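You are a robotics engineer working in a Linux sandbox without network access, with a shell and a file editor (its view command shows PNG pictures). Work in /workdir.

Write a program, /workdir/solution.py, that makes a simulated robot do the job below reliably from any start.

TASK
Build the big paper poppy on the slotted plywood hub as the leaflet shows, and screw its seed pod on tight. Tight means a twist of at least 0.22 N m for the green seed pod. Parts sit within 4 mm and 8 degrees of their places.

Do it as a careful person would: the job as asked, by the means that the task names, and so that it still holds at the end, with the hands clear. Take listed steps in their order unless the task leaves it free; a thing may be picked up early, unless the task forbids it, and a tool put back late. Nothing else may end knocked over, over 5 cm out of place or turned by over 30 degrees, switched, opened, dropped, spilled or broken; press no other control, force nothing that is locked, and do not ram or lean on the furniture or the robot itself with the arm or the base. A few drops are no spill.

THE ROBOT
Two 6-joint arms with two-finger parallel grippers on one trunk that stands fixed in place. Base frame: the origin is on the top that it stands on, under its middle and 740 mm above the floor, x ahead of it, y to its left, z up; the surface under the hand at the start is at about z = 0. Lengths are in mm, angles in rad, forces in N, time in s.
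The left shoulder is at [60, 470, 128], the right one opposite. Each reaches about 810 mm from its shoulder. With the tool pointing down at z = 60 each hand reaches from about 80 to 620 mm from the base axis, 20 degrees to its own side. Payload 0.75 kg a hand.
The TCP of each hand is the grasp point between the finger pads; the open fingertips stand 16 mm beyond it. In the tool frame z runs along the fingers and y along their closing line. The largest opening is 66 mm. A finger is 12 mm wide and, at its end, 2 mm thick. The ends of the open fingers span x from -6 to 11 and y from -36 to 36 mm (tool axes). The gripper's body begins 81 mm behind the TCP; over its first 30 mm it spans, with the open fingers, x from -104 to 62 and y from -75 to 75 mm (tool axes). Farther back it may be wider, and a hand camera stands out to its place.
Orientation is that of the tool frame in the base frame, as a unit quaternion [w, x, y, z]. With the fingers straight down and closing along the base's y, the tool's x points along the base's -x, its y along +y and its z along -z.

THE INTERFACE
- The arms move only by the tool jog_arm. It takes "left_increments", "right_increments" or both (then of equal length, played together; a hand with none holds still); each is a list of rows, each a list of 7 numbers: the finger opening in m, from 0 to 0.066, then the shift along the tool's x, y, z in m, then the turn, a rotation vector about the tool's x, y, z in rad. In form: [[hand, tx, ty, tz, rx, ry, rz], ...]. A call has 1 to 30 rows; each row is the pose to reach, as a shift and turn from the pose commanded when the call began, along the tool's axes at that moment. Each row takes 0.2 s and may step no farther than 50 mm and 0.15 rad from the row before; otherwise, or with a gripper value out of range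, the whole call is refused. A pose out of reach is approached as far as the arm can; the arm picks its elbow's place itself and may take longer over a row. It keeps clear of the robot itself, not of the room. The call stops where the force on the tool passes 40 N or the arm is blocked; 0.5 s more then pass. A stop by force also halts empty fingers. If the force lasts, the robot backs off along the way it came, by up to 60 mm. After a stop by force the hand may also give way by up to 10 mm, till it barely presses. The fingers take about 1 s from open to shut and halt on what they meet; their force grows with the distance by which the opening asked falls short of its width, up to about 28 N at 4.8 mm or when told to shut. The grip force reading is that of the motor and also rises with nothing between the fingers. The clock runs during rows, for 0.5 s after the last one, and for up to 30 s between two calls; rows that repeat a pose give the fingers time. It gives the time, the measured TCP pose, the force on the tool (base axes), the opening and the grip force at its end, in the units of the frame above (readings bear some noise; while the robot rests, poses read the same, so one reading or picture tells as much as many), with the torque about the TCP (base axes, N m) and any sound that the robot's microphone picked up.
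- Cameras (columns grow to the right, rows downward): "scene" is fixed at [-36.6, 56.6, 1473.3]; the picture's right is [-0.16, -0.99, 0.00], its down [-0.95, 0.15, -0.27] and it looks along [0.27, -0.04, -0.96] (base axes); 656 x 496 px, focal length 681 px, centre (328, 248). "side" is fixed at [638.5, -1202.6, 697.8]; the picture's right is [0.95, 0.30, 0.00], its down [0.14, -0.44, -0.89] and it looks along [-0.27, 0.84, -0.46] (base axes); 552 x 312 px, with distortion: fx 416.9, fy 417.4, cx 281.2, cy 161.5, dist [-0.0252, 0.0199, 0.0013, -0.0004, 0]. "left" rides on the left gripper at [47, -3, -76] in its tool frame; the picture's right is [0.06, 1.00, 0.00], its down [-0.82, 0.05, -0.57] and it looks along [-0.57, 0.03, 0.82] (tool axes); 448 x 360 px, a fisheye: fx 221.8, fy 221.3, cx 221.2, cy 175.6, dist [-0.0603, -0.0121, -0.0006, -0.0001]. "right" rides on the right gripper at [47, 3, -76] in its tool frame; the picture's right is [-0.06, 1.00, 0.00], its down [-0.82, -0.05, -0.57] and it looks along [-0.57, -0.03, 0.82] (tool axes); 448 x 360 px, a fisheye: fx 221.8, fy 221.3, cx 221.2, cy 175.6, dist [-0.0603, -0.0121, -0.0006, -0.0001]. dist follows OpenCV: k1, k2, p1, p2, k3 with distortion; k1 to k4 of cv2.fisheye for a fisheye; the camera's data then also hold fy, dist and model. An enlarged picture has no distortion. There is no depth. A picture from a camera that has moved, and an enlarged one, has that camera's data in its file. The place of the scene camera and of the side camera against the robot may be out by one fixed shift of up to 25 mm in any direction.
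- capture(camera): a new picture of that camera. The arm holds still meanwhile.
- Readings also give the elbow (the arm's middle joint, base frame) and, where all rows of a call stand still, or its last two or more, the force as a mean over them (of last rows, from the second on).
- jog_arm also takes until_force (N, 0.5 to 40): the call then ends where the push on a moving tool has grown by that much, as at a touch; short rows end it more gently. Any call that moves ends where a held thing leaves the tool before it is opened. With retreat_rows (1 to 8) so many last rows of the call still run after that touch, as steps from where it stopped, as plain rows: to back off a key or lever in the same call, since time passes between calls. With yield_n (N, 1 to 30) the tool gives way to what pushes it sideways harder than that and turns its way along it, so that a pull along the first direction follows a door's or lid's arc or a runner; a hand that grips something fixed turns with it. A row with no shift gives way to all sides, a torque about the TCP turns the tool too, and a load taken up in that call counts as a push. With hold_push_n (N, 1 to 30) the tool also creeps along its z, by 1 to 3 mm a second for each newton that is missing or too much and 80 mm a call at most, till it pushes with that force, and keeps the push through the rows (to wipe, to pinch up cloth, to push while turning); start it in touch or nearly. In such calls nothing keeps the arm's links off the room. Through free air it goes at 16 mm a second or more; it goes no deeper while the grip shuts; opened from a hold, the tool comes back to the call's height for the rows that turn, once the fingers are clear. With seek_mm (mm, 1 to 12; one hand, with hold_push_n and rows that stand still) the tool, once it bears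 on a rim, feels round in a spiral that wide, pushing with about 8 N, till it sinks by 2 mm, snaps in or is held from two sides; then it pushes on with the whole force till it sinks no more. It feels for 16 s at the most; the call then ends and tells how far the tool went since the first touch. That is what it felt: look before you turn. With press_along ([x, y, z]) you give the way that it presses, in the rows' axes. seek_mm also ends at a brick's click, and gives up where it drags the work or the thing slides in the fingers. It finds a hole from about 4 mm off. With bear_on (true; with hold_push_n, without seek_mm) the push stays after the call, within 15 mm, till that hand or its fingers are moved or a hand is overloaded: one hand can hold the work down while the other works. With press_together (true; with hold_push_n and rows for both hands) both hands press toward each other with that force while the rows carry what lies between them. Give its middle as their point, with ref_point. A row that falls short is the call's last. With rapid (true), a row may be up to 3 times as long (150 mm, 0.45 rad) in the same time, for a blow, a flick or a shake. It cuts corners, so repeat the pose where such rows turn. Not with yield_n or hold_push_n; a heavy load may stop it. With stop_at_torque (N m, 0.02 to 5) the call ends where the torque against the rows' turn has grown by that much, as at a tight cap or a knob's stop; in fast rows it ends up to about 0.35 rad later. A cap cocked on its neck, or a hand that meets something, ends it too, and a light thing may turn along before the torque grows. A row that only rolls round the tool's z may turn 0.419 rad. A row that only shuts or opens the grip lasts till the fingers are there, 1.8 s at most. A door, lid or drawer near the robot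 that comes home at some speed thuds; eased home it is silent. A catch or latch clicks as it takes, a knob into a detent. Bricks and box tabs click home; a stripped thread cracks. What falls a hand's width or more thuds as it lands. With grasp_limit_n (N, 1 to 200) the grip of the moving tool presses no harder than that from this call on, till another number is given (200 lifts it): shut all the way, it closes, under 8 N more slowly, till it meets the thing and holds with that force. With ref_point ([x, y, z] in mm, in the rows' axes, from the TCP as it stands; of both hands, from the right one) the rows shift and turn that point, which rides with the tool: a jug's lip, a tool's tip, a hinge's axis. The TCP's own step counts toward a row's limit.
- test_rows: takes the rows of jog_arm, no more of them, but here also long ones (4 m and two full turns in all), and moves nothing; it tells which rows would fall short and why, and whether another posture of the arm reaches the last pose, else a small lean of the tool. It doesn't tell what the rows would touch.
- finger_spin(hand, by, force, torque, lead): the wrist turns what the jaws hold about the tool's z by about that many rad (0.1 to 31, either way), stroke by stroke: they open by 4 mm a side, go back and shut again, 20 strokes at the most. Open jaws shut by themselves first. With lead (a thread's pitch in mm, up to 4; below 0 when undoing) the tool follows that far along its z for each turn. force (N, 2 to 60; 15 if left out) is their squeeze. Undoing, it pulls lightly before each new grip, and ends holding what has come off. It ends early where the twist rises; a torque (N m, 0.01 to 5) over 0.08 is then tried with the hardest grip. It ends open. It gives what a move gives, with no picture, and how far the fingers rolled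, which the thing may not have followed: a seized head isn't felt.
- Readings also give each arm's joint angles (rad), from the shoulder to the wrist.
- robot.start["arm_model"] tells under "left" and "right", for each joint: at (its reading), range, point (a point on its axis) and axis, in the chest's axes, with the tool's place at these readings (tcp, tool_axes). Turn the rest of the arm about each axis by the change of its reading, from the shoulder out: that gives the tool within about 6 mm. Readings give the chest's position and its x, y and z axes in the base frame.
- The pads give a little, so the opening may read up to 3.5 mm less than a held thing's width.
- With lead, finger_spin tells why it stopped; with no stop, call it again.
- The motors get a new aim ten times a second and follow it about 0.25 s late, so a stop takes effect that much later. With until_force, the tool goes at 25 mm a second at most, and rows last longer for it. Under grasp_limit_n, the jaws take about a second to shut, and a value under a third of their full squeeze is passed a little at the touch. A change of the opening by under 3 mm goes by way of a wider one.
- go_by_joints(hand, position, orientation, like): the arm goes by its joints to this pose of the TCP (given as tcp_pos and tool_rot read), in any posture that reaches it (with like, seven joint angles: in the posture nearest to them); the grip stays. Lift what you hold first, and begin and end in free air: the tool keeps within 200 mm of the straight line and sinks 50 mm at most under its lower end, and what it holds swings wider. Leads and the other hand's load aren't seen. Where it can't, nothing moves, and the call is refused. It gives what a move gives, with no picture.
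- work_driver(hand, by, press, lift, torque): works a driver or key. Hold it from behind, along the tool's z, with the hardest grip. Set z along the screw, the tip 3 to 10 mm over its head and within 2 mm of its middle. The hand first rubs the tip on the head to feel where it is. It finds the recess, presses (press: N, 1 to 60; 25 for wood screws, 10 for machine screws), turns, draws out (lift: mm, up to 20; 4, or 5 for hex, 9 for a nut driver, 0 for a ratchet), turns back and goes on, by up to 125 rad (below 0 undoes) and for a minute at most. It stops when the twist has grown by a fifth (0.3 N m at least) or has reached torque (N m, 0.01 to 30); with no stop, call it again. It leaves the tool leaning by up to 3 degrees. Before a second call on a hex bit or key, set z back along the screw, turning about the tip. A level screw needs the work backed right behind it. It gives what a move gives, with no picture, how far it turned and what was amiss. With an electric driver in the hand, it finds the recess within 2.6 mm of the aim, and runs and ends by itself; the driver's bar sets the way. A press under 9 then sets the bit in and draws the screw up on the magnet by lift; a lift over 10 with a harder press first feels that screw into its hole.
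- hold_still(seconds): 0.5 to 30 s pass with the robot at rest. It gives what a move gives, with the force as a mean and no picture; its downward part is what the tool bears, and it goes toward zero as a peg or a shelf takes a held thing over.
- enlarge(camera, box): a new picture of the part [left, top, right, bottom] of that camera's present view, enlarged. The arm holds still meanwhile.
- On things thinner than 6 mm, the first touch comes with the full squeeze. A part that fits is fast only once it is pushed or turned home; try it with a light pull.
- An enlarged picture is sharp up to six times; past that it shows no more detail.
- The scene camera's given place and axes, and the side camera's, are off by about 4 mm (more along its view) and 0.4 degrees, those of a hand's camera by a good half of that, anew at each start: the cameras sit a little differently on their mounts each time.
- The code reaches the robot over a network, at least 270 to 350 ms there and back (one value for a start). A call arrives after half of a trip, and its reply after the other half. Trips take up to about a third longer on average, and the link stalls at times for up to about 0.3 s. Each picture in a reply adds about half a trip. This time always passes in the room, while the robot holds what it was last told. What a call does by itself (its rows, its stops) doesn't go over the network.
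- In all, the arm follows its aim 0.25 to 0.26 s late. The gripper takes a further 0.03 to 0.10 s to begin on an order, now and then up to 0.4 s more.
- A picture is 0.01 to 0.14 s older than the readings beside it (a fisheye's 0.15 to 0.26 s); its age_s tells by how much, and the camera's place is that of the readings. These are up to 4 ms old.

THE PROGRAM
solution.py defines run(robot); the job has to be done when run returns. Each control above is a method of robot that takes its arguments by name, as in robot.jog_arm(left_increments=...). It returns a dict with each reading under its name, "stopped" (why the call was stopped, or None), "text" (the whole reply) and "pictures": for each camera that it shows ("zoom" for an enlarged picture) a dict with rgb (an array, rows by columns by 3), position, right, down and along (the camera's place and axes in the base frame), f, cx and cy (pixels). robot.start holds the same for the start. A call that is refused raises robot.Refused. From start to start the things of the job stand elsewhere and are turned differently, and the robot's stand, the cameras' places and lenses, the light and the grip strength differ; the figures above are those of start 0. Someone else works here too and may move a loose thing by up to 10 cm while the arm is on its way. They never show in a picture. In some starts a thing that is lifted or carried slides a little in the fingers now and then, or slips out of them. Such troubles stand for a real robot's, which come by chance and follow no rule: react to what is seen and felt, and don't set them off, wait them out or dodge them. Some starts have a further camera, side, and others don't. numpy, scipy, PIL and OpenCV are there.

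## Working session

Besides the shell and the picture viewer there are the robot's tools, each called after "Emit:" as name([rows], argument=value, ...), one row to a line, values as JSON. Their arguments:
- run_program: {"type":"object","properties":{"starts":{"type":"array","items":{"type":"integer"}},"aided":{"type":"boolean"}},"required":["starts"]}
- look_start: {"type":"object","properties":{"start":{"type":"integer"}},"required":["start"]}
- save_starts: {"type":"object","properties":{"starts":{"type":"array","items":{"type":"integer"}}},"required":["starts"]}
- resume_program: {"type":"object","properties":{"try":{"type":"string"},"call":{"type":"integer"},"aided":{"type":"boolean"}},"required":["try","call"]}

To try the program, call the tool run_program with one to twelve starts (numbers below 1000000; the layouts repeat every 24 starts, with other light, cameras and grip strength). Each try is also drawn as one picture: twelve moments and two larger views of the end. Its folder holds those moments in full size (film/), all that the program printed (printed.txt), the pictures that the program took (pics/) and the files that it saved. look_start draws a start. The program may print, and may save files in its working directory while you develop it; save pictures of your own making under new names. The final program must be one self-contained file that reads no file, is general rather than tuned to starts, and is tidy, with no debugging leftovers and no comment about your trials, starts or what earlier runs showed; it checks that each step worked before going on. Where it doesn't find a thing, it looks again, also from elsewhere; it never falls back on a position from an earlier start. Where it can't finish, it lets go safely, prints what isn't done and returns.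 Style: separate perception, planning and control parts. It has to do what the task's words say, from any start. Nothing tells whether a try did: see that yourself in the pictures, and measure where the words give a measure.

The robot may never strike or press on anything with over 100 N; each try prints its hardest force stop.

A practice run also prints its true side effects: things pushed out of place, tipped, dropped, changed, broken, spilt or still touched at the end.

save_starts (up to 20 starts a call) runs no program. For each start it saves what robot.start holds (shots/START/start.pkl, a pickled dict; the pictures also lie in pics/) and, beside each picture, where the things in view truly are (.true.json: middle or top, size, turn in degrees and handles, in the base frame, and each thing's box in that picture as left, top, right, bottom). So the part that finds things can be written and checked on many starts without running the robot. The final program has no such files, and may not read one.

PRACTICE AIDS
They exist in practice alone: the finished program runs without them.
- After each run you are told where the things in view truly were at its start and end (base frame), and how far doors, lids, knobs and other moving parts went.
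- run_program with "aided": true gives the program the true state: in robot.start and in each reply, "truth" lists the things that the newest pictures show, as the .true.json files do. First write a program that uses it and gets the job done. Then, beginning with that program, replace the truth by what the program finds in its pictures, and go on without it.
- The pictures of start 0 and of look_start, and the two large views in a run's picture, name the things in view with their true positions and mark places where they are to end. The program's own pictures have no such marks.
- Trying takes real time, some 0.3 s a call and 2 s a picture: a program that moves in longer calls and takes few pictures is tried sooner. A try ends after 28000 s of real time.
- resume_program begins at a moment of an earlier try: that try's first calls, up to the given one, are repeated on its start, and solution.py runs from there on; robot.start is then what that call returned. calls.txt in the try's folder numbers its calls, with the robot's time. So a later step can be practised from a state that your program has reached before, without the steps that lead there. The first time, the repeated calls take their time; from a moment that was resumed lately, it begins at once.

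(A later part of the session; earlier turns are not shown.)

```bash
cd /workdir/dev; cat build.sh; wc -l src/* ../solution.py; cat hooks.py | head -150
```

```text
#!/bin/bash
# build.sh [extra files...]  -> ../solution.py
cd /workdir/dev; cat src/*.py "$@" > ../solution.py; python3 -m py_compile ../solution.py && wc -l ../solution.py; date
   328 src/10_base.py
   316 src/20_vision.py
   226 src/24_search.py
    91 src/26_rig.py
   139 src/28_world.py
   145 src/29_sight.py
   623 src/30_planning.py
   255 src/40_control.py
   568 src/50_job.py
  2914 ../solution.py
  5605 total


# ---------------------------------------------------------------- dev-only tracing
import traceback
_B=[None];_K=[0];_VIEWS=[]
def clock():
    return max(a.reply.get('clock',0) for a in _B[0].arms.values()) if _B[0] else 0
def fmt(x):
    if isinstance(x,Fit): return 'sh%.2f/%d'%(x.share,x.count)
    if isinstance(x,np.ndarray): return P(x) if x.shape==(4,4) else D(x) if x.shape==(6,) else str(x.round(1))
    if isinstance(x,(float,np.floating)): return '%.2f'%x
    return str(x)
_LOG=[]
def log(*a):
    with open('log.txt','a') as f: f.write('%4d '%clock()+' '.join(map(fmt,a))+'\n')
_TRUTH=[[]]
class Spy:
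    def __init__(s,r,start=None): s._r=r;s.start=start or r.start;s.Refused=r.Refused;s.n=0
    def __getattr__(s,n):
        f=getattr(s._r,n)
        def g(**k):
            r=f(**k);s.n+=1
            if r.get('truth'): _TRUTH[0]=truth_things(r)
            extra=[l for l in r.get('text','').split('\n') if l and not l.startswith(('left_','right_','chest','clock','stops so far')) and 'joints allow' not in l and (not r.get('stopped') or r['stopped'] not in l)]
            if n in('jog_arm','go_by_joints') and (r.get('stopped') or extra): log('   robot:',str(r.get('stopped'))[:130],' / '.join(extra)[:260])
            return r
        return g
def nearest_truth(kind,pose):
    c=[truth_pose(t) for t in _TRUTH[0] if kind in t['name'] and 'board' not in t['name']]
    if not c: return ''
    b=min(c,key=lambda q:distance(q,pose));return 'T'+P(b)
_refine=refine
_Q=[False]
def refine(view,outline,pose,doubt,reach):
    if _Q[0]: return _refine(view,outline,pose,doubt,reach)
    f=_refine(view,outline,pose,doubt,reach);_K[0]+=1;who=sys._getframe(1).f_code.co_name;who2=sys._getframe(2).f_code.co_name
    name='f%03d_%s'%(_K[0],who2 if who.startswith(('fit_petal','fit_supp')) else who)
    draw(view,name,[(outline,pose,(0,255,255)),(outline,f.pose,(255,0,255))]);log('   ',name,f,P(f.pose),'d',difference(pose,f.pose));return f
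import sys
def wrap_method(cls,name,after=None,before=None):
    f=getattr(cls,name)
    def g(self,*a,**k):
        if before: before(self,*a,**k)
        r=f(self,*a,**k)
        if after: after(self,r,*a,**k)
        return r
    setattr(cls,name,g)
def mv(m): return 'None' if m is None else '%s %s %s %s->%s %s cost %.1f lean %.0f'%(m.action,m.side,m.part.kind,P(m.part.pose),m.place,P(m.goal),m.cost,np.degrees(np.arccos(-m.grasp.tool[2,2])))
wrap_method(Planner,'adopting',lambda s,r,p:log('PLAN',mv(r)))
wrap_method(Builder,'is_allowed',lambda s,r,m:r or log('  not allowed'))
wrap_method(Planner,'next_move',lambda s,r:log('PLAN',mv(r)))
wrap_method(Planner,'onward',lambda s,r,m,g:log('  onward',None if r is None else (r.place,r.goal[:2,3].round()),'grip',difference(inverse(m.grasp.tool),g)))
wrap_method(Builder,'inspect',lambda s,r,a,p,*x:log('  inspected',P(p.pose),nearest_truth(p.kind,p.pose)))
wrap_method(Builder,'measure_seat',lambda s,r,a:log('  offset',r,'kin',s.offset(a)))
wrap_method(Builder,'measure_grip',lambda s,r,a:log('  grip',r,difference(inverse(s.move.grasp.tool),s.grip),nearest_truth(s.move.part.kind,a.pose@s.grip),P(a.pose@s.grip)))
wrap_method(Builder,'measure_pod',lambda s,r,a,h:log('  pod height',r,P(s.world.hub.pose),nearest_truth('pod',a.pose)))
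wrap_method(Arm,'roll',lambda s,r,a,*x,**k:log('  roll',a,x,k,'stopped',r,'j6',s.angles[5],'Mz',s.moment[2],s.force,'z',s.pose[2,3]) if k or abs(a)<.3 else 0)
_sl=sight_loose
def dump(name,*things):
    class Pk(pickle.Pickler):
        def persistent_id(s,o): return o.__name__ if isinstance(o,type) and globals().get(o.__name__) is o and o.__name__ not in('Counter','Rotation') else None
    with open(name,'wb') as f: Pk(f).dump(things)
def sight_loose(view,world,part):
    v=copy.copy(view);v.rgb=v.rgb.astype(np.float16);_K[0]+=1;dump('loose%03d.pkl'%_K[0],v,world,part,_TRUTH[0])
    return _sl(view,world,part)
_sh=sight_held
def sight_held(view,kind,grip,roughly):
    v=copy.copy(view);v.rgb=v.rgb.astype(np.float16);dump('held%03d.pkl'%_K[0],v,kind,grip,roughly,_TRUTH[0])
    _Q[0]=True;r=_sh(view,kind,grip,roughly);_Q[0]=False;_K[0]+=1
    draw(view,'f%03d_held'%_K[0],[(OUTLINES[kind],view.tool@grip,(0,255,255))]+([(OUTLINES[kind],view.tool@r,(255,0,255))] if r is not None else []))
    log('    f%03d_held'%_K[0],None if r is None else difference(grip,r));return r
_sf=sight_fitted
def sight_fitted(view,world,place,*a):
    r=_sf(view,world,place,*a);h=world.hub.pose@RESTING[place][1]
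    if not a: log('  confirm',place,None if r is None else difference(h,r),nearest_truth(RESTING[place][0],h))
    return r
wrap_method(Builder,'let_go',lambda s,r,a:0,lambda s,a:log('  let go',s.offset(a) if s.move.place is not None else '',a.force))
wrap_method(Arm,'grip',lambda s,r,o:log('  gap',s.gap,s.reply[s.side+'_gripper_force']) if o==0 else 0)
wrap_method(Rig,'calibrate',lambda s,r,h:log('CAL',r[0],r[1],*[(s.joint_errors[x]/DEG).round(1).tolist() for x in SIDES],nearest_truth('hub',r[0])))
def _held(s,tag): 
    b=_B[0];log('  '+tag,b.offset(s) if b.grip is not None and b.move.place is not None else s.pose[:3,3],s.force)
for _n in('sink','seek','bear_down'): wrap_method(Arm,_n,lambda s,r,*a,_n=_n,**k:_held(s,_n))
_ci=Arm.close_in
def close_in(self,goal,point,within,tries=5):
    ms=[];send=self.send
    def spy(c): send(c);ms.append((carry(self.pose,point)-carry(goal,point)).round(1).tolist())
    self.send=spy
    try: _ci(self,goal,point,within,tries)
    finally: del self.send
    log('  close_in',*ms)
Arm.close_in=close_in
_S=[0]
def _rev(s,r,view):
    _S[0]+=1
    if s.missing():
        v=copy.copy(view);v.rgb=v.rgb.astype(np.float16);dump('survey%03d.pkl'%_S[0],v,s,_TRUTH[0])
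    c=Chart(view,World.LOW,World.HIGH);parts=[s.hub]*(s.hub is not None)+s.loose
    items=[(s.figure(p),p.pose) for p in parts]+[(board_figure(b.half),b.pose) for b in s.boards]+([([Patch(leaflet_face(),'card',True)],s.leaflet)] if s.leaflet is not None else [])
    Image.fromarray(chart_image(c.material,c,items)).save('s%02d.png'%_S[0]);log('SURVEY',_S[0],'missing',s.missing(),'hub',s.hub.pose if s.hub else None,*[p.kind[0]+str(p.pose[:3,3].round().astype(int)) for p in s.loose][:3])
wrap_method(World,'review',_rev)
def snapshot(b):
    robot=b.robot;holders=[b,b.eyes,*b.arms.values()]
    for h in holders: h.robot=None
    rep={s:a.reply for s,a in b.arms.items()}
    for a in b.arms.values(): a.reply={k:v for k,v in a.reply.items() if k!='pictures'}
    def plainify(o):
        if isinstance(o,(Builder,Rig,World,Planner,Eyes,Arm,Kinematics,Part,Board)): return None
    import io
    class Pk(pickle.Pickler):
        def persistent_id(s,o): return o.__name__ if isinstance(o,type) and globals().get(o.__name__) is o and o.__name__ not in('Counter','Rotation') else None
    try:
        with open('state%04d.pkl'%(robot.n+_N0[0]),'wb') as f: Pk(f).dump((b,robot.start))
    except Exception as e: log('snapshot failed',e)
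    for h in holders: h.robot=robot
    log('STEP call',robot.n+_N0[0],'fitted',sorted(map(str,b.world.fitted)))
def restore(path):
    class Up(pickle.Unpickler):
        def persistent_load(s,n): return globals()[n]
    return Up(open(path,'rb')).load()
_N0=[0]
_SB=[0];_T0=[0];LIMIT=1900
def _limit(b):
    _SB[0]+=1
    if _SB[0]>=5 and not RESUME or _SB[0]>=8: b.recover_limit=True
wrap_method(Builder,'recover',lambda s,r:_limit(s))
def _before(b):
    snapshot(b)
    if getattr(b,'recover_limit',0) and not RESUME or clock()-_T0[0]>(900 if RESUME else LIMIT): raise RuntimeError('dev limit')
wrap_method(Builder,'step',None,_before)
_print=print
def print(*a): _print('%d'%clock(),*a);log('PRINT',*a)
RESUME=None
def run(robot):
    try:
        if RESUME:
            def off(f):
                b=restore(f)[0];return abs(max(a.reply.get('clock',0) for a in b.arms.values())-robot.start['clock'])
            path=min(RESUME,key=off)
            b,start=restore(path);spy=Spy(robot,start);_N0[0]=int(path[-8:-4]);_B[0]=b;_T0[0]=clock()
            w=b.world
            if not hasattr(b.rig,'biases'): b.rig.biases={x:np.eye(4) for x in SIDES}
            if not hasattr(w,'phantoms'):
                w.phantoms=[]
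                for a in b.arms.values(): a.kin.refused=[]
            if not hasattr(w,'table'): w.table=w.LOW+w.PITCH*cv2.convexHull(cv2.findNonZero(w.ground.astype(np.uint8)))[:,0]
            if not hasattr(b.planner,'shifts'):
                b.planner.shifts=Counter()
                for a in b.arms.values(): a.kin.refused=[]
            for h in [b,b.eyes,*b.arms.values()]: h.robot=spy
            b.work()
```

```bash
cd /workdir/dev; sed -n 150,260p hooks.py; cat src/50_job.py
```

```text
            b.work()
        else:
            b=Builder(Spy(robot));_B[0]=b;b.build()
        print(b.report())
        if b.tight: preload(b)
    except Exception:
        print(traceback.format_exc()[-700:] if 'dev limit' not in traceback.format_exc()[-40:] else 'dev limit')

_follow=Arm.follow
def follow(self,targets,*a,**k):
    if len(targets)==4 and sys._getframe(1).f_code.co_name=='tip_out':
        for t in targets:
            _follow(self,[t]);self.robot.capture(camera=self.side);log('  tip',self.angles,self.gap,self.force,self.moment)
    else: _follow(self,targets,*a,**k)
Arm.follow=follow
_screw=Builder.screw
def screw(self):
    if NO_SCREW: raise RuntimeError('dev limit')
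    _screw(self)
Builder.screw=screw
NO_SCREW=bool(RESUME)
_step=Builder.step
def step(self):
    try: _step(self)
    except (Setback,RuntimeError): raise
    except Exception: log('TRACE',traceback.format_exc()[-900:]);_print(traceback.format_exc()[-500:]);raise
Builder.step=step

def preload(b):
    arm=b.nearest_arm(b.world.hub);b.robot.hold_still(seconds=20)
    def ang():
        b.measure_pod(arm,0);t=[truth_pose(x) for x in _TRUTH[0] if 'pod' in x['name']][0]
        return np.degrees(heading(b.world.hub.pose)-heading(t))
    b.find_flower(arm);arm.opening=48.;b.hover(arm,b.over_pod(arm,POD_TRAVEL));b.measure_pod(arm,0)
    b.come_down(arm,b.over_pod(arm,0),POD_TOP-4,(0,0,8));arm.roll(1.3);arm.relax();a=[ang()];mz=[]
    arm.seize(32);arm.bear_down(12)
    for k in range(5): arm.roll(-0.06,0.03);mz.append(round(float(arm.moment[2]),2))
    arm.roll(-0.9,0.1);mz.append(round(float(arm.moment[2]),2));arm.relax();arm.grip(48);a.append(ang())
    arm.close_in(b.over_pod(arm,0),(0,0,8),0.8,4);b.stroke(arm,0);arm.grip(48);a.append(ang())
    print('PRELOAD undo',mz,'undone %.0f'%np.degrees(wrap((a[0]-a[1])*DEG)),'beyond seat stop %.1f'%np.degrees(wrap((a[0]-a[2])*DEG)))
    arm.rise(HOVER+10,8)


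# ======================================================================================
# The job
# ======================================================================================

NAMES = {"large": "large petal", "small": "small petal", "ring": "stamen ring", "pod": "seed pod", "hub": "hub"}

DEGENERATE = (ValueError, IndexError, cv2.error)  # what a picture with nothing to go on may raise in a fit

# The heights above its seat at which a part meets the rim, has surely gone in and is home, and the force for that.
Entry = namedtuple("Entry", "rim inside home force")
ENTRIES = {"large": Entry(16.0, 12.5, 2.0, 10), "small": Entry(16.0, 12.5, 2.0, 10),
           "ring": Entry(22.0, 18.5, 2.0, 4), "pod": Entry(10.0, 9.0, 9.0, 4)}


class Builder:
    """Looks, plans one move, makes it and checks it, until the poppy is built."""

    CALIBRATION_VIEWS = ((0.0, 0.5, 120), (1.3, 0.3, 150), (-1.3, 0.15, 110), (2.5, 0.2, 110))  # roll, lean, reach
    LOOKOUTS = ((130, 150), (330, 150), (230, 420), (480, 380), (250, 580), (30, 250))
    HALF_STROKE, POD_OPENING = 2.75, 48.0
    SEATING_TWIST, LEAST_TWIST, AMPLE_TWIST = 0.16, 0.25, 0.30  # N m; the job asks for 0.22

    def __init__(self, robot):
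        self.robot, self.rig, self.world = robot, Rig(robot.start), World()
        self.planner, self.eyes = Planner(self.rig, self.world), Eyes(robot, self.rig)
        self.arms = {side: Arm(robot, self.rig, side) for side in SIDES}
        self.calibrated, self.tight = False, False
        self.twist, self.idle_twists = 0.0, [0.1]  # what the pod has borne, and the readings while it ran free
        self.move, self.grip = None, None  # the move under way, and its part's pose in the tool's axes while held

    # ---- getting about

    def travel(self, arm, angles):
        """Take a free route to a posture, with the other arm out of the way."""
        for other in self.arms.values():
            if other is not arm and angles is not PARKED[arm.side]:
                self.park(other)
        load = self.move.part if arm.keeps_hold() else None
        opening = arm.gap if load else max(arm.gap, arm.opening)
        width = arm.gap if load else min(arm.gap, arm.opening)
        arm.follow(self.planner.route(arm.side, arm.angles, angles, width, opening, load, self.grip))

    def hover(self, arm, tool, height=HOVER):
        opening = arm.gap if arm.keeps_hold() else max(arm.gap, arm.opening)
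        self.travel(arm, self.planner.off_foot(arm.side, shift(z=height) @ tool, opening))

    def nearest_arm(self, part):
        return min(self.arms.values(), key=lambda arm: self.planner.span(arm.side, part.pose))

    def park(self, arm):
        if abs(arm.angles[0] - PARKED[arm.side][0]) > 0.1:
            self.travel(arm, PARKED[arm.side])
            arm.resync()

    def go_and_look(self, arm, point, reach, roll=0.0, lean=0.0):
        angles = self.planner.viewpoint(arm.side, point, reach, roll, lean)
        if angles is None:
            raise Setback("there is no clear view")
        arm.opening = WIDE_OPEN
        self.travel(arm, angles)

    # ---- looking

    def scene_view(self):
        for arm in self.arms.values():
            self.park(arm)
        view = self.eyes.whole("scene")
        for arm in self.arms.values():
            for hull in arm_hulls(arm.kin, arm.angles):
                view.cover(hull)
        view.cover(drum(POLE_FOOT, 0, 50))
        return view

    def survey(self):
        """Bring the world up to date from the scene camera, and hunt with the hands' cameras for what it misses."""
        view = self.scene_view()
        if not self.calibrated:
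            self.world.hub, self.world.loose = None, []
        if not self.calibrated or any(has_moved(view, board_figure(board.half), board.pose)
                                      for board in self.world.boards):
            self.world.map_fixtures(view)
        self.world.review(view)
        if self.world.missing() and self.world.hub and self.calibrated:
            self.world.review(self.eyes.close_up("scene", self.world.hub.pose[:3, 3], FLOWER_RADIUS + 30))
        for (x, y), (side, sign) in itertools.product(self.LOOKOUTS, zip(SIDES, (1, -1))):
            if not self.world.missing() or (self.world.hub and not self.calibrated):
                return
            self.go_and_look(self.arms[side], np.array([x, sign * y, 0.0]), 260)
            self.world.review(self.eyes.from_hand(self.arms[side]))
        if self.world.hub is None:
            raise Setback("the hub is nowhere to be seen")

    def calibrate(self):
        """Look at the hub from several sides with each hand, and find the rig's errors from that."""
        world, seen_in_scene = self.world, self.world.hub.pose
        self.rig.sightings = []
        for arm in self.arms.values():
            for roll, lean, reach in self.CALIBRATION_VIEWS:
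                top = carry(world.hub.pose, (0, 0, HUB_TOP))
                self.go_and_look(arm, top, reach, roll, lean)
                view = self.eyes.from_hand(arm, top, 110)
                fit = sight_flower(view, world, 60, (0.1, 0.1, 0.1, 10, 10, 15))
                if fit:
                    self.rig.add_sighting(arm.side, view, fit)
            if sum(sighting[0] == arm.side for sighting in self.rig.sightings) < 3:
                raise Setback("the hub isn't where it was")
            world.hub.pose, misfit = self.rig.calibrate(world.hub.pose)
            if misfit > 8:
                raise Setback("the views of the hub disagree")
        if has_moved(self.scene_view(), world.figure(world.hub), seen_in_scene):
            raise Setback("the hub was moved while it was being measured")
        self.rig.scene_shift += world.hub.pose[:3, 3] - seen_in_scene[:3, 3]
        world.map_fixtures(self.scene_view())
        world.loose, self.calibrated = [], True

    def find_flower(self, arm, roll=0.0):
        """Go and take a close look at the flower; gives the view."""
        top = carry(self.world.hub.pose, (0, 0, HUB_TOP))
        self.go_and_look(arm, top, 150, roll)
        view = self.eyes.from_hand(arm, top, 130)
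        self.measure_flower(view, 40)
        return view

    def measure_flower(self, view, reach):
        """Update the hub's pose from a view; it is looked for farther afield if it isn't within reach."""
        doubt = (0.004, 0.004, 0.05, 4, 4, 2)
        fit = sight_flower(view, self.world, reach, doubt) or sight_flower(view, self.world, 50, doubt)
        if fit is None:
            raise Setback("the hub isn't where it was")
        self.world.hub.pose = frame(rot_z(heading(fit.pose)), fit.pose[:3, 3])

    def inspect(self, arm, part, roll=0.0):
        """Take a close look at a part."""
        if part.kind == "hub":
            self.find_flower(arm, roll)
            return
        middle = carry(part.pose, CLOUDS[part.kind].mean(0) * (0.8, 1, 1))
        best = None
        for reach, turn, radius in ((135, 0.0, 110 if part.kind in BLADES else 70), (190, -1.2, 200), (135, 1.2, 110)):
            self.go_and_look(arm, middle, reach, roll + np.copysign(1, roll) * turn)
            fit = sight_loose(self.eyes.from_hand(arm, middle, radius), self.world, part)
            if fit and (best is None or fit.share > best.share):
                best, part.pose = fit, fit.pose
                middle = carry(part.pose, CLOUDS[part.kind].mean(0) * (0.8, 1, 1))
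            if best and best.share > 0.75:
                break
        if best is None:
            self.world.forget(part)
            self.world.phantoms.append(part)
            raise Setback(f"a {NAMES[part.kind]} isn't where it was")

    def measure_grip(self, arm):
        """See how the held part sits in the fingers; tells whether it could be made out."""
        kind = self.move.part.kind
        looks = [((35, 0, 30), 75, True), ((4, 0, 14), 42, False)] if kind in BLADES else [((0, 0, 14), 42, True)]
        for point, radius, roughly in looks:
            view = self.eyes.from_hand(arm, carry(arm.pose @ self.grip, point), radius)
            grip = sight_held(view, kind, self.grip, roughly)
            if grip is None:
                return not roughly
            self.grip = grip
        return True

    # ---- picking up and putting down

    def pick_up(self, arm, part, grasp):
        petal = part.kind in BLADES
        arm.opening = WIDE_OPEN if petal else grasp.opening
        self.hover(arm, part.pose @ grasp.tool)
        if part.kind == "hub":
            self.measure_flower(self.eyes.from_hand(arm, part.pose[:3, 3], 100), 6)
        else:
            view = self.eyes.from_hand(arm, carry(part.pose, (25, 0, 25) if petal else (0, 0, 8)), 70 if petal else 48)
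            doubt = (0.04, 0.04, 0.03, 2, 2, 2) if petal else (LEVEL, LEVEL, LEVEL, 2, 2, 1.5)
            fit = refine(view, resting_outline(part.kind, part.pose), part.pose, doubt, 3)
            if fit.share < 0.75:
                anew = sight_loose(view, self.world, part)
                fit = anew if anew and anew.share > fit.share + 0.05 else fit
            change = difference(part.pose, fit.pose) if petal else np.r_[0, 0, 0, fit.pose[:3, 3] - part.pose[:3, 3]]
            part.pose = fit.pose if petal else frame(part.pose[:3, :3], fit.pose[:3, 3])
            if fit.share < 0.6 or np.linalg.norm(change[:3]) > 12 * DEG or np.linalg.norm(change[3:]) > 15:
                raise Setback(f"the {NAMES[part.kind]} has moved")
        tool, clear = part.pose @ grasp.tool, 18.0
        if part.kind in ("ring", "pod"):
            clear = carry(part.pose, CLOUDS[part.kind])[:, 2].max() + 5 - carry(tool, (PAD_X, 0, FINGER_TIP))[2]
        arm.opening = grasp.opening
        if arm.kin.foot_room(self.rig.angles_for(arm.side, tool), arm.gap) < 25:
            arm.grip(grasp.opening)
        self.come_down(arm, tool, clear, (PAD_X, 0, 12))
        if not arm.seize(grasp.width):
            raise Setback(f"the fingers missed the {NAMES[part.kind]}")
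        self.grip = inverse(arm.pose) @ part.pose
        self.grip[1, 3] -= carry(self.grip, carry(grasp.tool, (PAD_X, 0, 12)))[1]
        aside = self.planner.way_out(part)
        if aside.any():
            arm.glide(shift(*aside + 3 * UP) @ arm.pose, 3)
        arm.rise(HOVER, 8)

    def come_down(self, arm, tool, clear, point):
        """Line a point of the tool up at a clear height above a pose, and sink onto that pose."""
        arm.glide(shift(z=clear + 12) @ tool)
        arm.close_in(shift(z=clear) @ tool, point, 1.1)
        arm.sink(arm.pose[2, 3] - tool[2, 3], 5)
        if arm.pose[2, 3] - tool[2, 3] > 6:
            raise Setback("the fingers have landed on something")

    def let_go(self, arm):
        part, pose = self.move.part, arm.pose @ self.grip
        arm.grip(self.move.grasp.opening)
        part.pose, self.grip = pose, None
        arm.rise(HOVER + 5, 8)

    def put_down(self, arm):
        self.hover(arm, self.move.goal @ inverse(self.grip))
        if self.move.part.kind != "hub" and self.measure_grip(arm) and not self.planner.onward(self.move, self.grip):
            self.move = self.planner.giving_up(self.move, self.grip)
            self.hover(arm, self.move.goal @ inverse(self.grip))
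        tool = self.move.goal @ inverse(self.grip)
        arm.glide(shift(z=22) @ tool)
        arm.close_in(shift(z=11) @ tool, (0, 0, 0), 3.0, 2)
        arm.sink(arm.pose[2, 3] - tool[2, 3] + 1.5)
        self.let_go(arm)
        self.move.part.pose = self.move.goal
        self.planner.shifts[self.move.part.kind] += 1

    def turn_over(self, arm):
        """Let the held part go so that it comes to rest the right way up; it then has to be found anew."""
        tool = self.move.goal @ inverse(self.grip)
        self.hover(arm, tool)
        arm.glide(shift(z=3) @ tool, 8)
        self.let_go(arm)
        self.world.forget(self.move.part)

    def tip_out(self, arm):
        """Hold the flower on edge and roll it right round, so that what lies in it slides off; then set it back."""
        tool = self.move.goal @ inverse(self.grip)
        upright, tipped = (self.rig.angles_for(arm.side, pose)[:5] for pose in (frame(DOWN, tool[:3, 3]), tool))
        end = np.copysign(self.HALF_STROKE, arm.angles[5])
        self.travel(arm, np.r_[upright, end])
        arm.follow([np.r_[tipped, end], np.r_[tipped, -end], np.r_[tipped, end], np.r_[upright, end]])
        self.move = self.move._replace(goal=self.move.part.pose)
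        self.world.loose = [part for part in self.world.loose if part not in self.planner.fallen()]
        self.put_down(arm)

    def push(self, arm):
        """Push a lying petal toward the move's goal, and see that it has gone along."""
        part, grasp, start = self.move.part, self.move.grasp, self.move.part.pose
        arm.grip(grasp.opening)
        self.hover(arm, start @ grasp.tool)
        self.come_down(arm, start @ grasp.tool, 24, (PAD_X, 0, FINGER_TIP))
        arm.glide(self.move.goal @ grasp.tool, 4)
        arm.rise(HOVER, 8)
        part.pose = self.move.goal
        self.inspect(arm, part)
        tip = BLADES[part.kind].tip
        if np.linalg.norm(carry(part.pose, tip) - carry(start, tip)) < 12:
            raise Setback(f"the {NAMES[part.kind]} hasn't followed the push")

    # ---- fitting

    def seat_pose(self):
        """The held part's pose when it is home; ring and pod keep the turn that was planned."""
        kind, pose = PLACES[self.move.place]
        seat = self.world.hub.pose @ pose
        return seat if kind in BLADES else frame(self.move.goal[:3, :3], seat[:3, 3])

    def offset(self, arm):
        """Where the held part is, seen from its seat."""
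        return (inverse(self.seat_pose()) @ arm.pose @ self.grip)[:3, 3]

    def measure_seat(self, arm):
        """Measure the hub past the held part; gives the part's offset from its seat."""
        between = (carry(self.world.hub.pose, (0, 0, HUB_TOP)) + (arm.pose @ self.grip)[:3, 3]) / 2
        view = self.eyes.from_hand(arm, between, 72)
        cover_part(view, self.move.part.kind, view.tool @ self.grip)
        self.measure_flower(view, 3)
        return (inverse(self.seat_pose()) @ view.tool @ self.grip)[:3, 3]

    def approach(self, arm):
        """Carry the held part to the flower, measure both, and plan anew if either has shifted.

        A peg is measured outward of its slot, where it doesn't merge with the slot's dark mouth.
        """
        kind = self.move.part.kind
        for attempt in range(4):
            tool = self.seat_pose() @ inverse(self.grip)
            self.hover(arm, self.seat_pose() @ shift(x=20 * (kind in BLADES)) @ inverse(self.grip),
                       ENTRIES[kind].rim + 26 + 10 * attempt)
            if not self.measure_grip(arm):
                continue
            self.measure_seat(arm)
            change = difference(tool, self.seat_pose() @ inverse(self.grip))
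            if np.linalg.norm(change[:3]) < 4 * DEG and np.linalg.norm(change[3:]) < 6:
                return
            move = self.planner.onward(self.move, self.grip)
            if move is None:
                break
            self.move = move
        raise Setback(f"the {NAMES[kind]} can't be fitted as it sits in the fingers")

    def line_up(self, arm, height):
        """Bring the held part to a height straight above its seat."""
        arm.glide(shift(z=height + 16) @ self.seat_pose() @ inverse(self.grip))
        for within in (0.8, 0.8, 1.6, 2.0, 2.4):
            arm.close_in(shift(z=height) @ self.seat_pose() @ inverse(self.grip), self.grip[:3, 3], 0.6)
            if np.linalg.norm(self.measure_seat(arm)[:2]) < within:
                return
        raise Setback(f"the {NAMES[self.move.part.kind]} can't be lined up")

    def fit_in(self, arm):
        """Lower the held part into its slot or onto the stud, and press it home."""
        kind = self.move.part.kind
        entry = ENTRIES[kind]
        for _ in range(3):
            self.approach(arm)
            self.line_up(arm, entry.rim + 4)
            arm.sink(self.offset(arm)[2] - entry.rim + 8)
            if self.offset(arm)[2] > entry.inside:
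                arm.seek(4, 8)
            if self.offset(arm)[2] <= entry.inside:
                break
            arm.rise(24, 6)
        else:
            raise Setback(f"the {NAMES[kind]} won't go in")
        if kind != "pod":
            with contextlib.suppress(Setback):
                arm.glide(shift(z=-self.offset(arm)[2]) @ arm.pose, 3, learn=False)
                for _ in range(4):
                    before = self.offset(arm)[2]
                    arm.bear_down(entry.force)
                    if before - self.offset(arm)[2] < 0.5 and self.offset(arm)[2] < entry.home:
                        break
        self.let_go(arm)

    def press_home(self, arm, pose):
        """Press on a peg's head with the shut fingertips."""
        tool = self.move.goal @ self.move.grasp.tool
        self.hover(arm, tool, HOVER + 5)
        tool = frame(tool[:3, :3], carry(pose, (0, 0, PEG_HEIGHT))) @ shift(-PAD_X, 0, -FINGER_TIP)
        arm.grip(0)
        self.come_down(arm, shift(z=1) @ tool, 6, (PAD_X, 0, FINGER_TIP))
        for _ in range(4):
            arm.bear_down(18)
        arm.rise(HOVER - 10, 8)
        arm.grip(self.move.grasp.opening)

    def confirm(self, arm):
        """See that the move's part sits in its place, and only then count it as fitted.

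        A part that the hand has just set in is seen from where the hand is; any other look is from the side.
        """
        world, move, part, place = self.world, self.move, self.move.part, self.move.place
        world.fitted.add(place)
        world.loose.remove(part)
        seen, middle = None, carry(world.hub.pose @ PLACES[place][1], (0, 0, 20))
        roll = self.rig.angles_for(arm.side, move.goal @ move.grasp.tool)[5]
        for turn in (0, 1.2, 0.8, 1.6) if move.action == "fit" else (1.2, 0.8, 1.6):
            with contextlib.suppress(Setback):
                if seen is not None and part.kind in BLADES:
                    self.press_home(arm, seen)
                if turn:
                    self.go_and_look(arm, middle, 130, roll - np.copysign(turn, roll))
                seen, view = None, self.eyes.from_hand(arm, middle, 85)
                self.measure_flower(view, 6)
                seen = sight_fitted(view, world, place)
                if seen is not None and is_home(place, inverse(world.hub.pose) @ seen):
                    return
        world.fitted.remove(place)
        (world.phantoms if seen is None else world.loose).append(part if seen is None else Part(part.kind, seen))
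        raise Setback(f"the {NAMES[part.kind]} doesn't sit right")

    # ---- screwing

    def measure_pod(self, arm, height):
        """Measure the flower, and how far the pod stands above its seat."""
        view = self.eyes.from_hand(arm, carry(self.world.hub.pose, (0, 0, 45)), 54)
        self.measure_flower(view, 6)
        pose = sight_fitted(view, self.world, "pod", height)
        if pose is None:
            raise Setback("the seed pod isn't on the stud")
        return carry(inverse(self.world.hub.pose @ PLACES["pod"][1]), pose[:3, 3])[2]

    def over_pod(self, arm, height):
        """The tool's pose with the pod on its roll axis and the wrist wound back."""
        pod = carry(self.world.hub.pose @ PLACES["pod"][1], (0, 0, height))
        angles = self.rig.angles_for(arm.side, frame(DOWN, pod + (FINGER_TIP + 13) * UP))
        angles[5] = -self.HALF_STROKE
        return self.rig.tool(arm.side, angles)

    def stroke(self, arm, height):
        """Turn the pod on by one stroke, bearing on it so that the hub stays put; tells whether it came to a stop."""
        if not arm.seize(2 * POD_RADIUS - 2):
            raise Setback("the fingers missed the seed pod")
        arm.bear_down(6 if height > POD_TRAVEL - 2 else 12)
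        rate = 0.4 if height > 2.6 else 0.1
        stopped = any(arm.roll(self.HALF_STROKE, rate, THREAD_PITCH, stop_at_torque=self.SEATING_TWIST)
                      for _ in range(2))
        self.idle_twists += [abs(arm.moment[2])] * (not stopped)
        arm.relax()
        return stopped

    def tighten(self, arm):
        """Twist the seated pod, bearing on it harder each time that the hub gives way first; gives what it bore."""
        borne = 0.0
        for force in (12, 14, 16, 18, 21, 24):
            arm.bear_down(force)
            arm.roll(0.16, 0.03)
            twist = abs(arm.moment[2]) - np.percentile(self.idle_twists, 75)
            tips = carry(inverse(self.world.hub.pose @ PLACES["pod"][1]), carry(arm.pose, (0, 0, FINGER_TIP)))
            if tips[2] < 2 or not arm.keeps_hold():
                break
            borne = max(borne, twist)
            if borne >= self.AMPLE_TWIST:
                break
        arm.relax()
        return borne

    def screw(self):
        """Turn the pod down stroke by stroke until it is seated; tighten it twice at least, as the stack settles."""
        arm, twists = self.nearest_arm(self.world.hub), []
        self.find_flower(arm)
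        arm.opening = self.POD_OPENING
        self.hover(arm, self.over_pod(arm, POD_TRAVEL))
        heights = [self.measure_pod(arm, POD_TRAVEL / 2)]
        self.come_down(arm, self.over_pod(arm, heights[0]), POD_TOP - 4, (0, 0, 8))
        for _ in range(24):
            arm.close_in(self.over_pod(arm, heights[-1]), (0, 0, 8), 0.8, 4)
            stopped = self.stroke(arm, heights[-1])
            if stopped and heights[-1] < 3 and arm.angles[5] < self.HALF_STROKE - 0.7:
                twists.append(self.tighten(arm))
            if stopped and heights[-1] >= 3:
                arm.roll(-self.HALF_STROKE - arm.angles[5], 0.3, THREAD_PITCH)
                arm.relax()
            arm.grip(self.POD_OPENING)
            arm.roll(-self.HALF_STROKE - arm.angles[5])
            arm.relax()
            heights.append(self.measure_pod(arm, heights[-1]))
            idling = len(heights) > 4 and heights[-1] > POD_TRAVEL - 1.5
            if idling or len(twists) >= 10 or sum(twist >= self.AMPLE_TWIST for twist in twists) >= 2:
                break
        arm.rise(HOVER + 10, 8)
        self.twist = max(twists, default=0.0)
        self.tight = self.twist >= self.LEAST_TWIST and heights[-1] < 2
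        if idling:
            self.world.fitted.remove("pod")
            self.world.loose.append(Part("pod", self.world.hub.pose @ PLACES["pod"][1] @ shift(z=heights[-1])))
        if not self.tight:
            raise Setback("the seed pod won't screw down")

    # ---- the whole

    def is_allowed(self, move):
        """Near an arm's own foot, ask the robot whether it allows a move's grasp with some margin."""
        arm, tool, opening = self.arms[move.side], move.part.pose @ move.grasp.tool, move.grasp.opening
        margin = Planner.DARING[-1] - self.planner.daring
        ways = (HOVER * UP, 0 * UP, -margin * unit(arm.kin.outward(tool[:3, 3]) + 0.6 * UP))
        above, there, nearer = (self.rig.angles_for(arm.side, shift(*way) @ tool) for way in ways)
        if arm.kin.foot_room(there, opening) > 70:
            return True
        arm.grip(opening)
        if arm.may_pass(self.planner.route(arm.side, arm.angles, above, opening, opening) + [there, nearer]):
            return True
        arm.kin.refused.append((there, self.planner.daring))
        return False

    def settle_move(self):
        """Plan, look closely at what the plan rests on, and plan again, until the move's part has been seen."""
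        inspected = []
        while True:
            placed_by_luck = [part for part in self.world.loose if self.world.place_of(part) is not None]
            doubtful = [part for part in self.planner.touching_flower() if part not in inspected]
            if placed_by_luck:
                return self.planner.adopting(placed_by_luck[0])
            move = self.move = None if doubtful else self.planner.next_move()
            if move is None:
                doubtful += [part for part in self.world.due() if part not in inspected]
                if not doubtful:
                    raise Setback("no arm can get on from here")
                self.inspect(self.nearest_arm(doubtful[0]), doubtful[0])
                inspected.append(doubtful[0])
            elif move.part not in inspected:
                roll = self.rig.angles_for(move.side, move.part.pose @ move.grasp.tool)[5]
                self.inspect(self.arms[move.side], move.part, roll)
                inspected.append(move.part)
            elif self.is_allowed(move):
                return move

    def make_move(self):
        move = self.move = self.settle_move()
        arm = self.arms[move.side]
        if move.action == "push":
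            self.push(arm)
        elif move.action != "adopt":
            self.pick_up(arm, move.part, move.grasp)
            {"fit": self.fit_in, "shift": self.put_down, "turn": self.turn_over, "tip": self.tip_out}[move.action](arm)
        if move.place is not None:
            self.confirm(arm)
        self.move, self.world.phantoms = None, []

    def recover(self):
        """After a setback: set down what is still in the hand, and get the hands clear."""
        move = self.move
        if move is not None:
            self.planner.failures.update([move.part, move.place, (move.side, id(move.grasp.tool))])
        if self.grip is not None:
            arm = self.arms[move.side]
            with contextlib.suppress(Setback):
                if arm.keeps_hold():
                    arm.rise(20, 6)
                    self.move = self.planner.giving_up(move, self.grip)
                    self.put_down(arm)
            if self.grip is not None:
                arm.holding = None
                if arm.gap > 3:
                    arm.touch_down(arm.pose[2, 3] - 25)
                self.world.forget(move.part)
        self.move, self.grip = None, None
        for arm in self.arms.values():
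            with contextlib.suppress(Setback):
                if arm.opening == 0:
                    arm.grip(min(arm.gap + 16, WIDE_OPEN))
                if arm.pose[2, 3] < 120:
                    arm.rise(HOVER, 8)

    def step(self):
        self.survey()
        if not self.calibrated:
            self.calibrate()
        elif self.world.open_places():
            self.make_move()
        else:
            self.screw()

    def build(self):
        for arm in self.arms.values():
            arm.resync()
        self.world.map_fixtures(self.rig.view("scene", self.robot.start["pictures"]["scene"]))
        self.work()

    def work(self):
        patience = Counter({stage: 20 for stage in range(len(PLACES) + 1)})  # steps left for each stage of the flower
        while not self.tight and patience[len(self.world.fitted)] > 0:
            patience[len(self.world.fitted)] -= 1
            try:
                self.step()
            except (Setback, self.robot.Refused, *DEGENERATE) as setback:
                print(f"Setback: {setback}.")
                patience[len(self.world.fitted)] -= 1
                self.recover()
        for arm in self.arms.values():
            with contextlib.suppress(Setback):
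                self.park(arm)

    def report(self):
        left_out = Counter(NAMES[PLACES[place][0]] for place in self.world.open_places())
        undone = [f"{count} x {name} not fitted" for name, count in left_out.items()]
        undone += ["the seed pod is not screwed tight"] * (not self.tight)
        if undone:
            return "Not done: " + ", ".join(undone) + "."
        return f"The poppy is built, and its seed pod has borne a twist of {self.twist:.2f} N m."


def run(robot):
    builder = Builder(robot)
    builder.build()
    print(builder.report())
```

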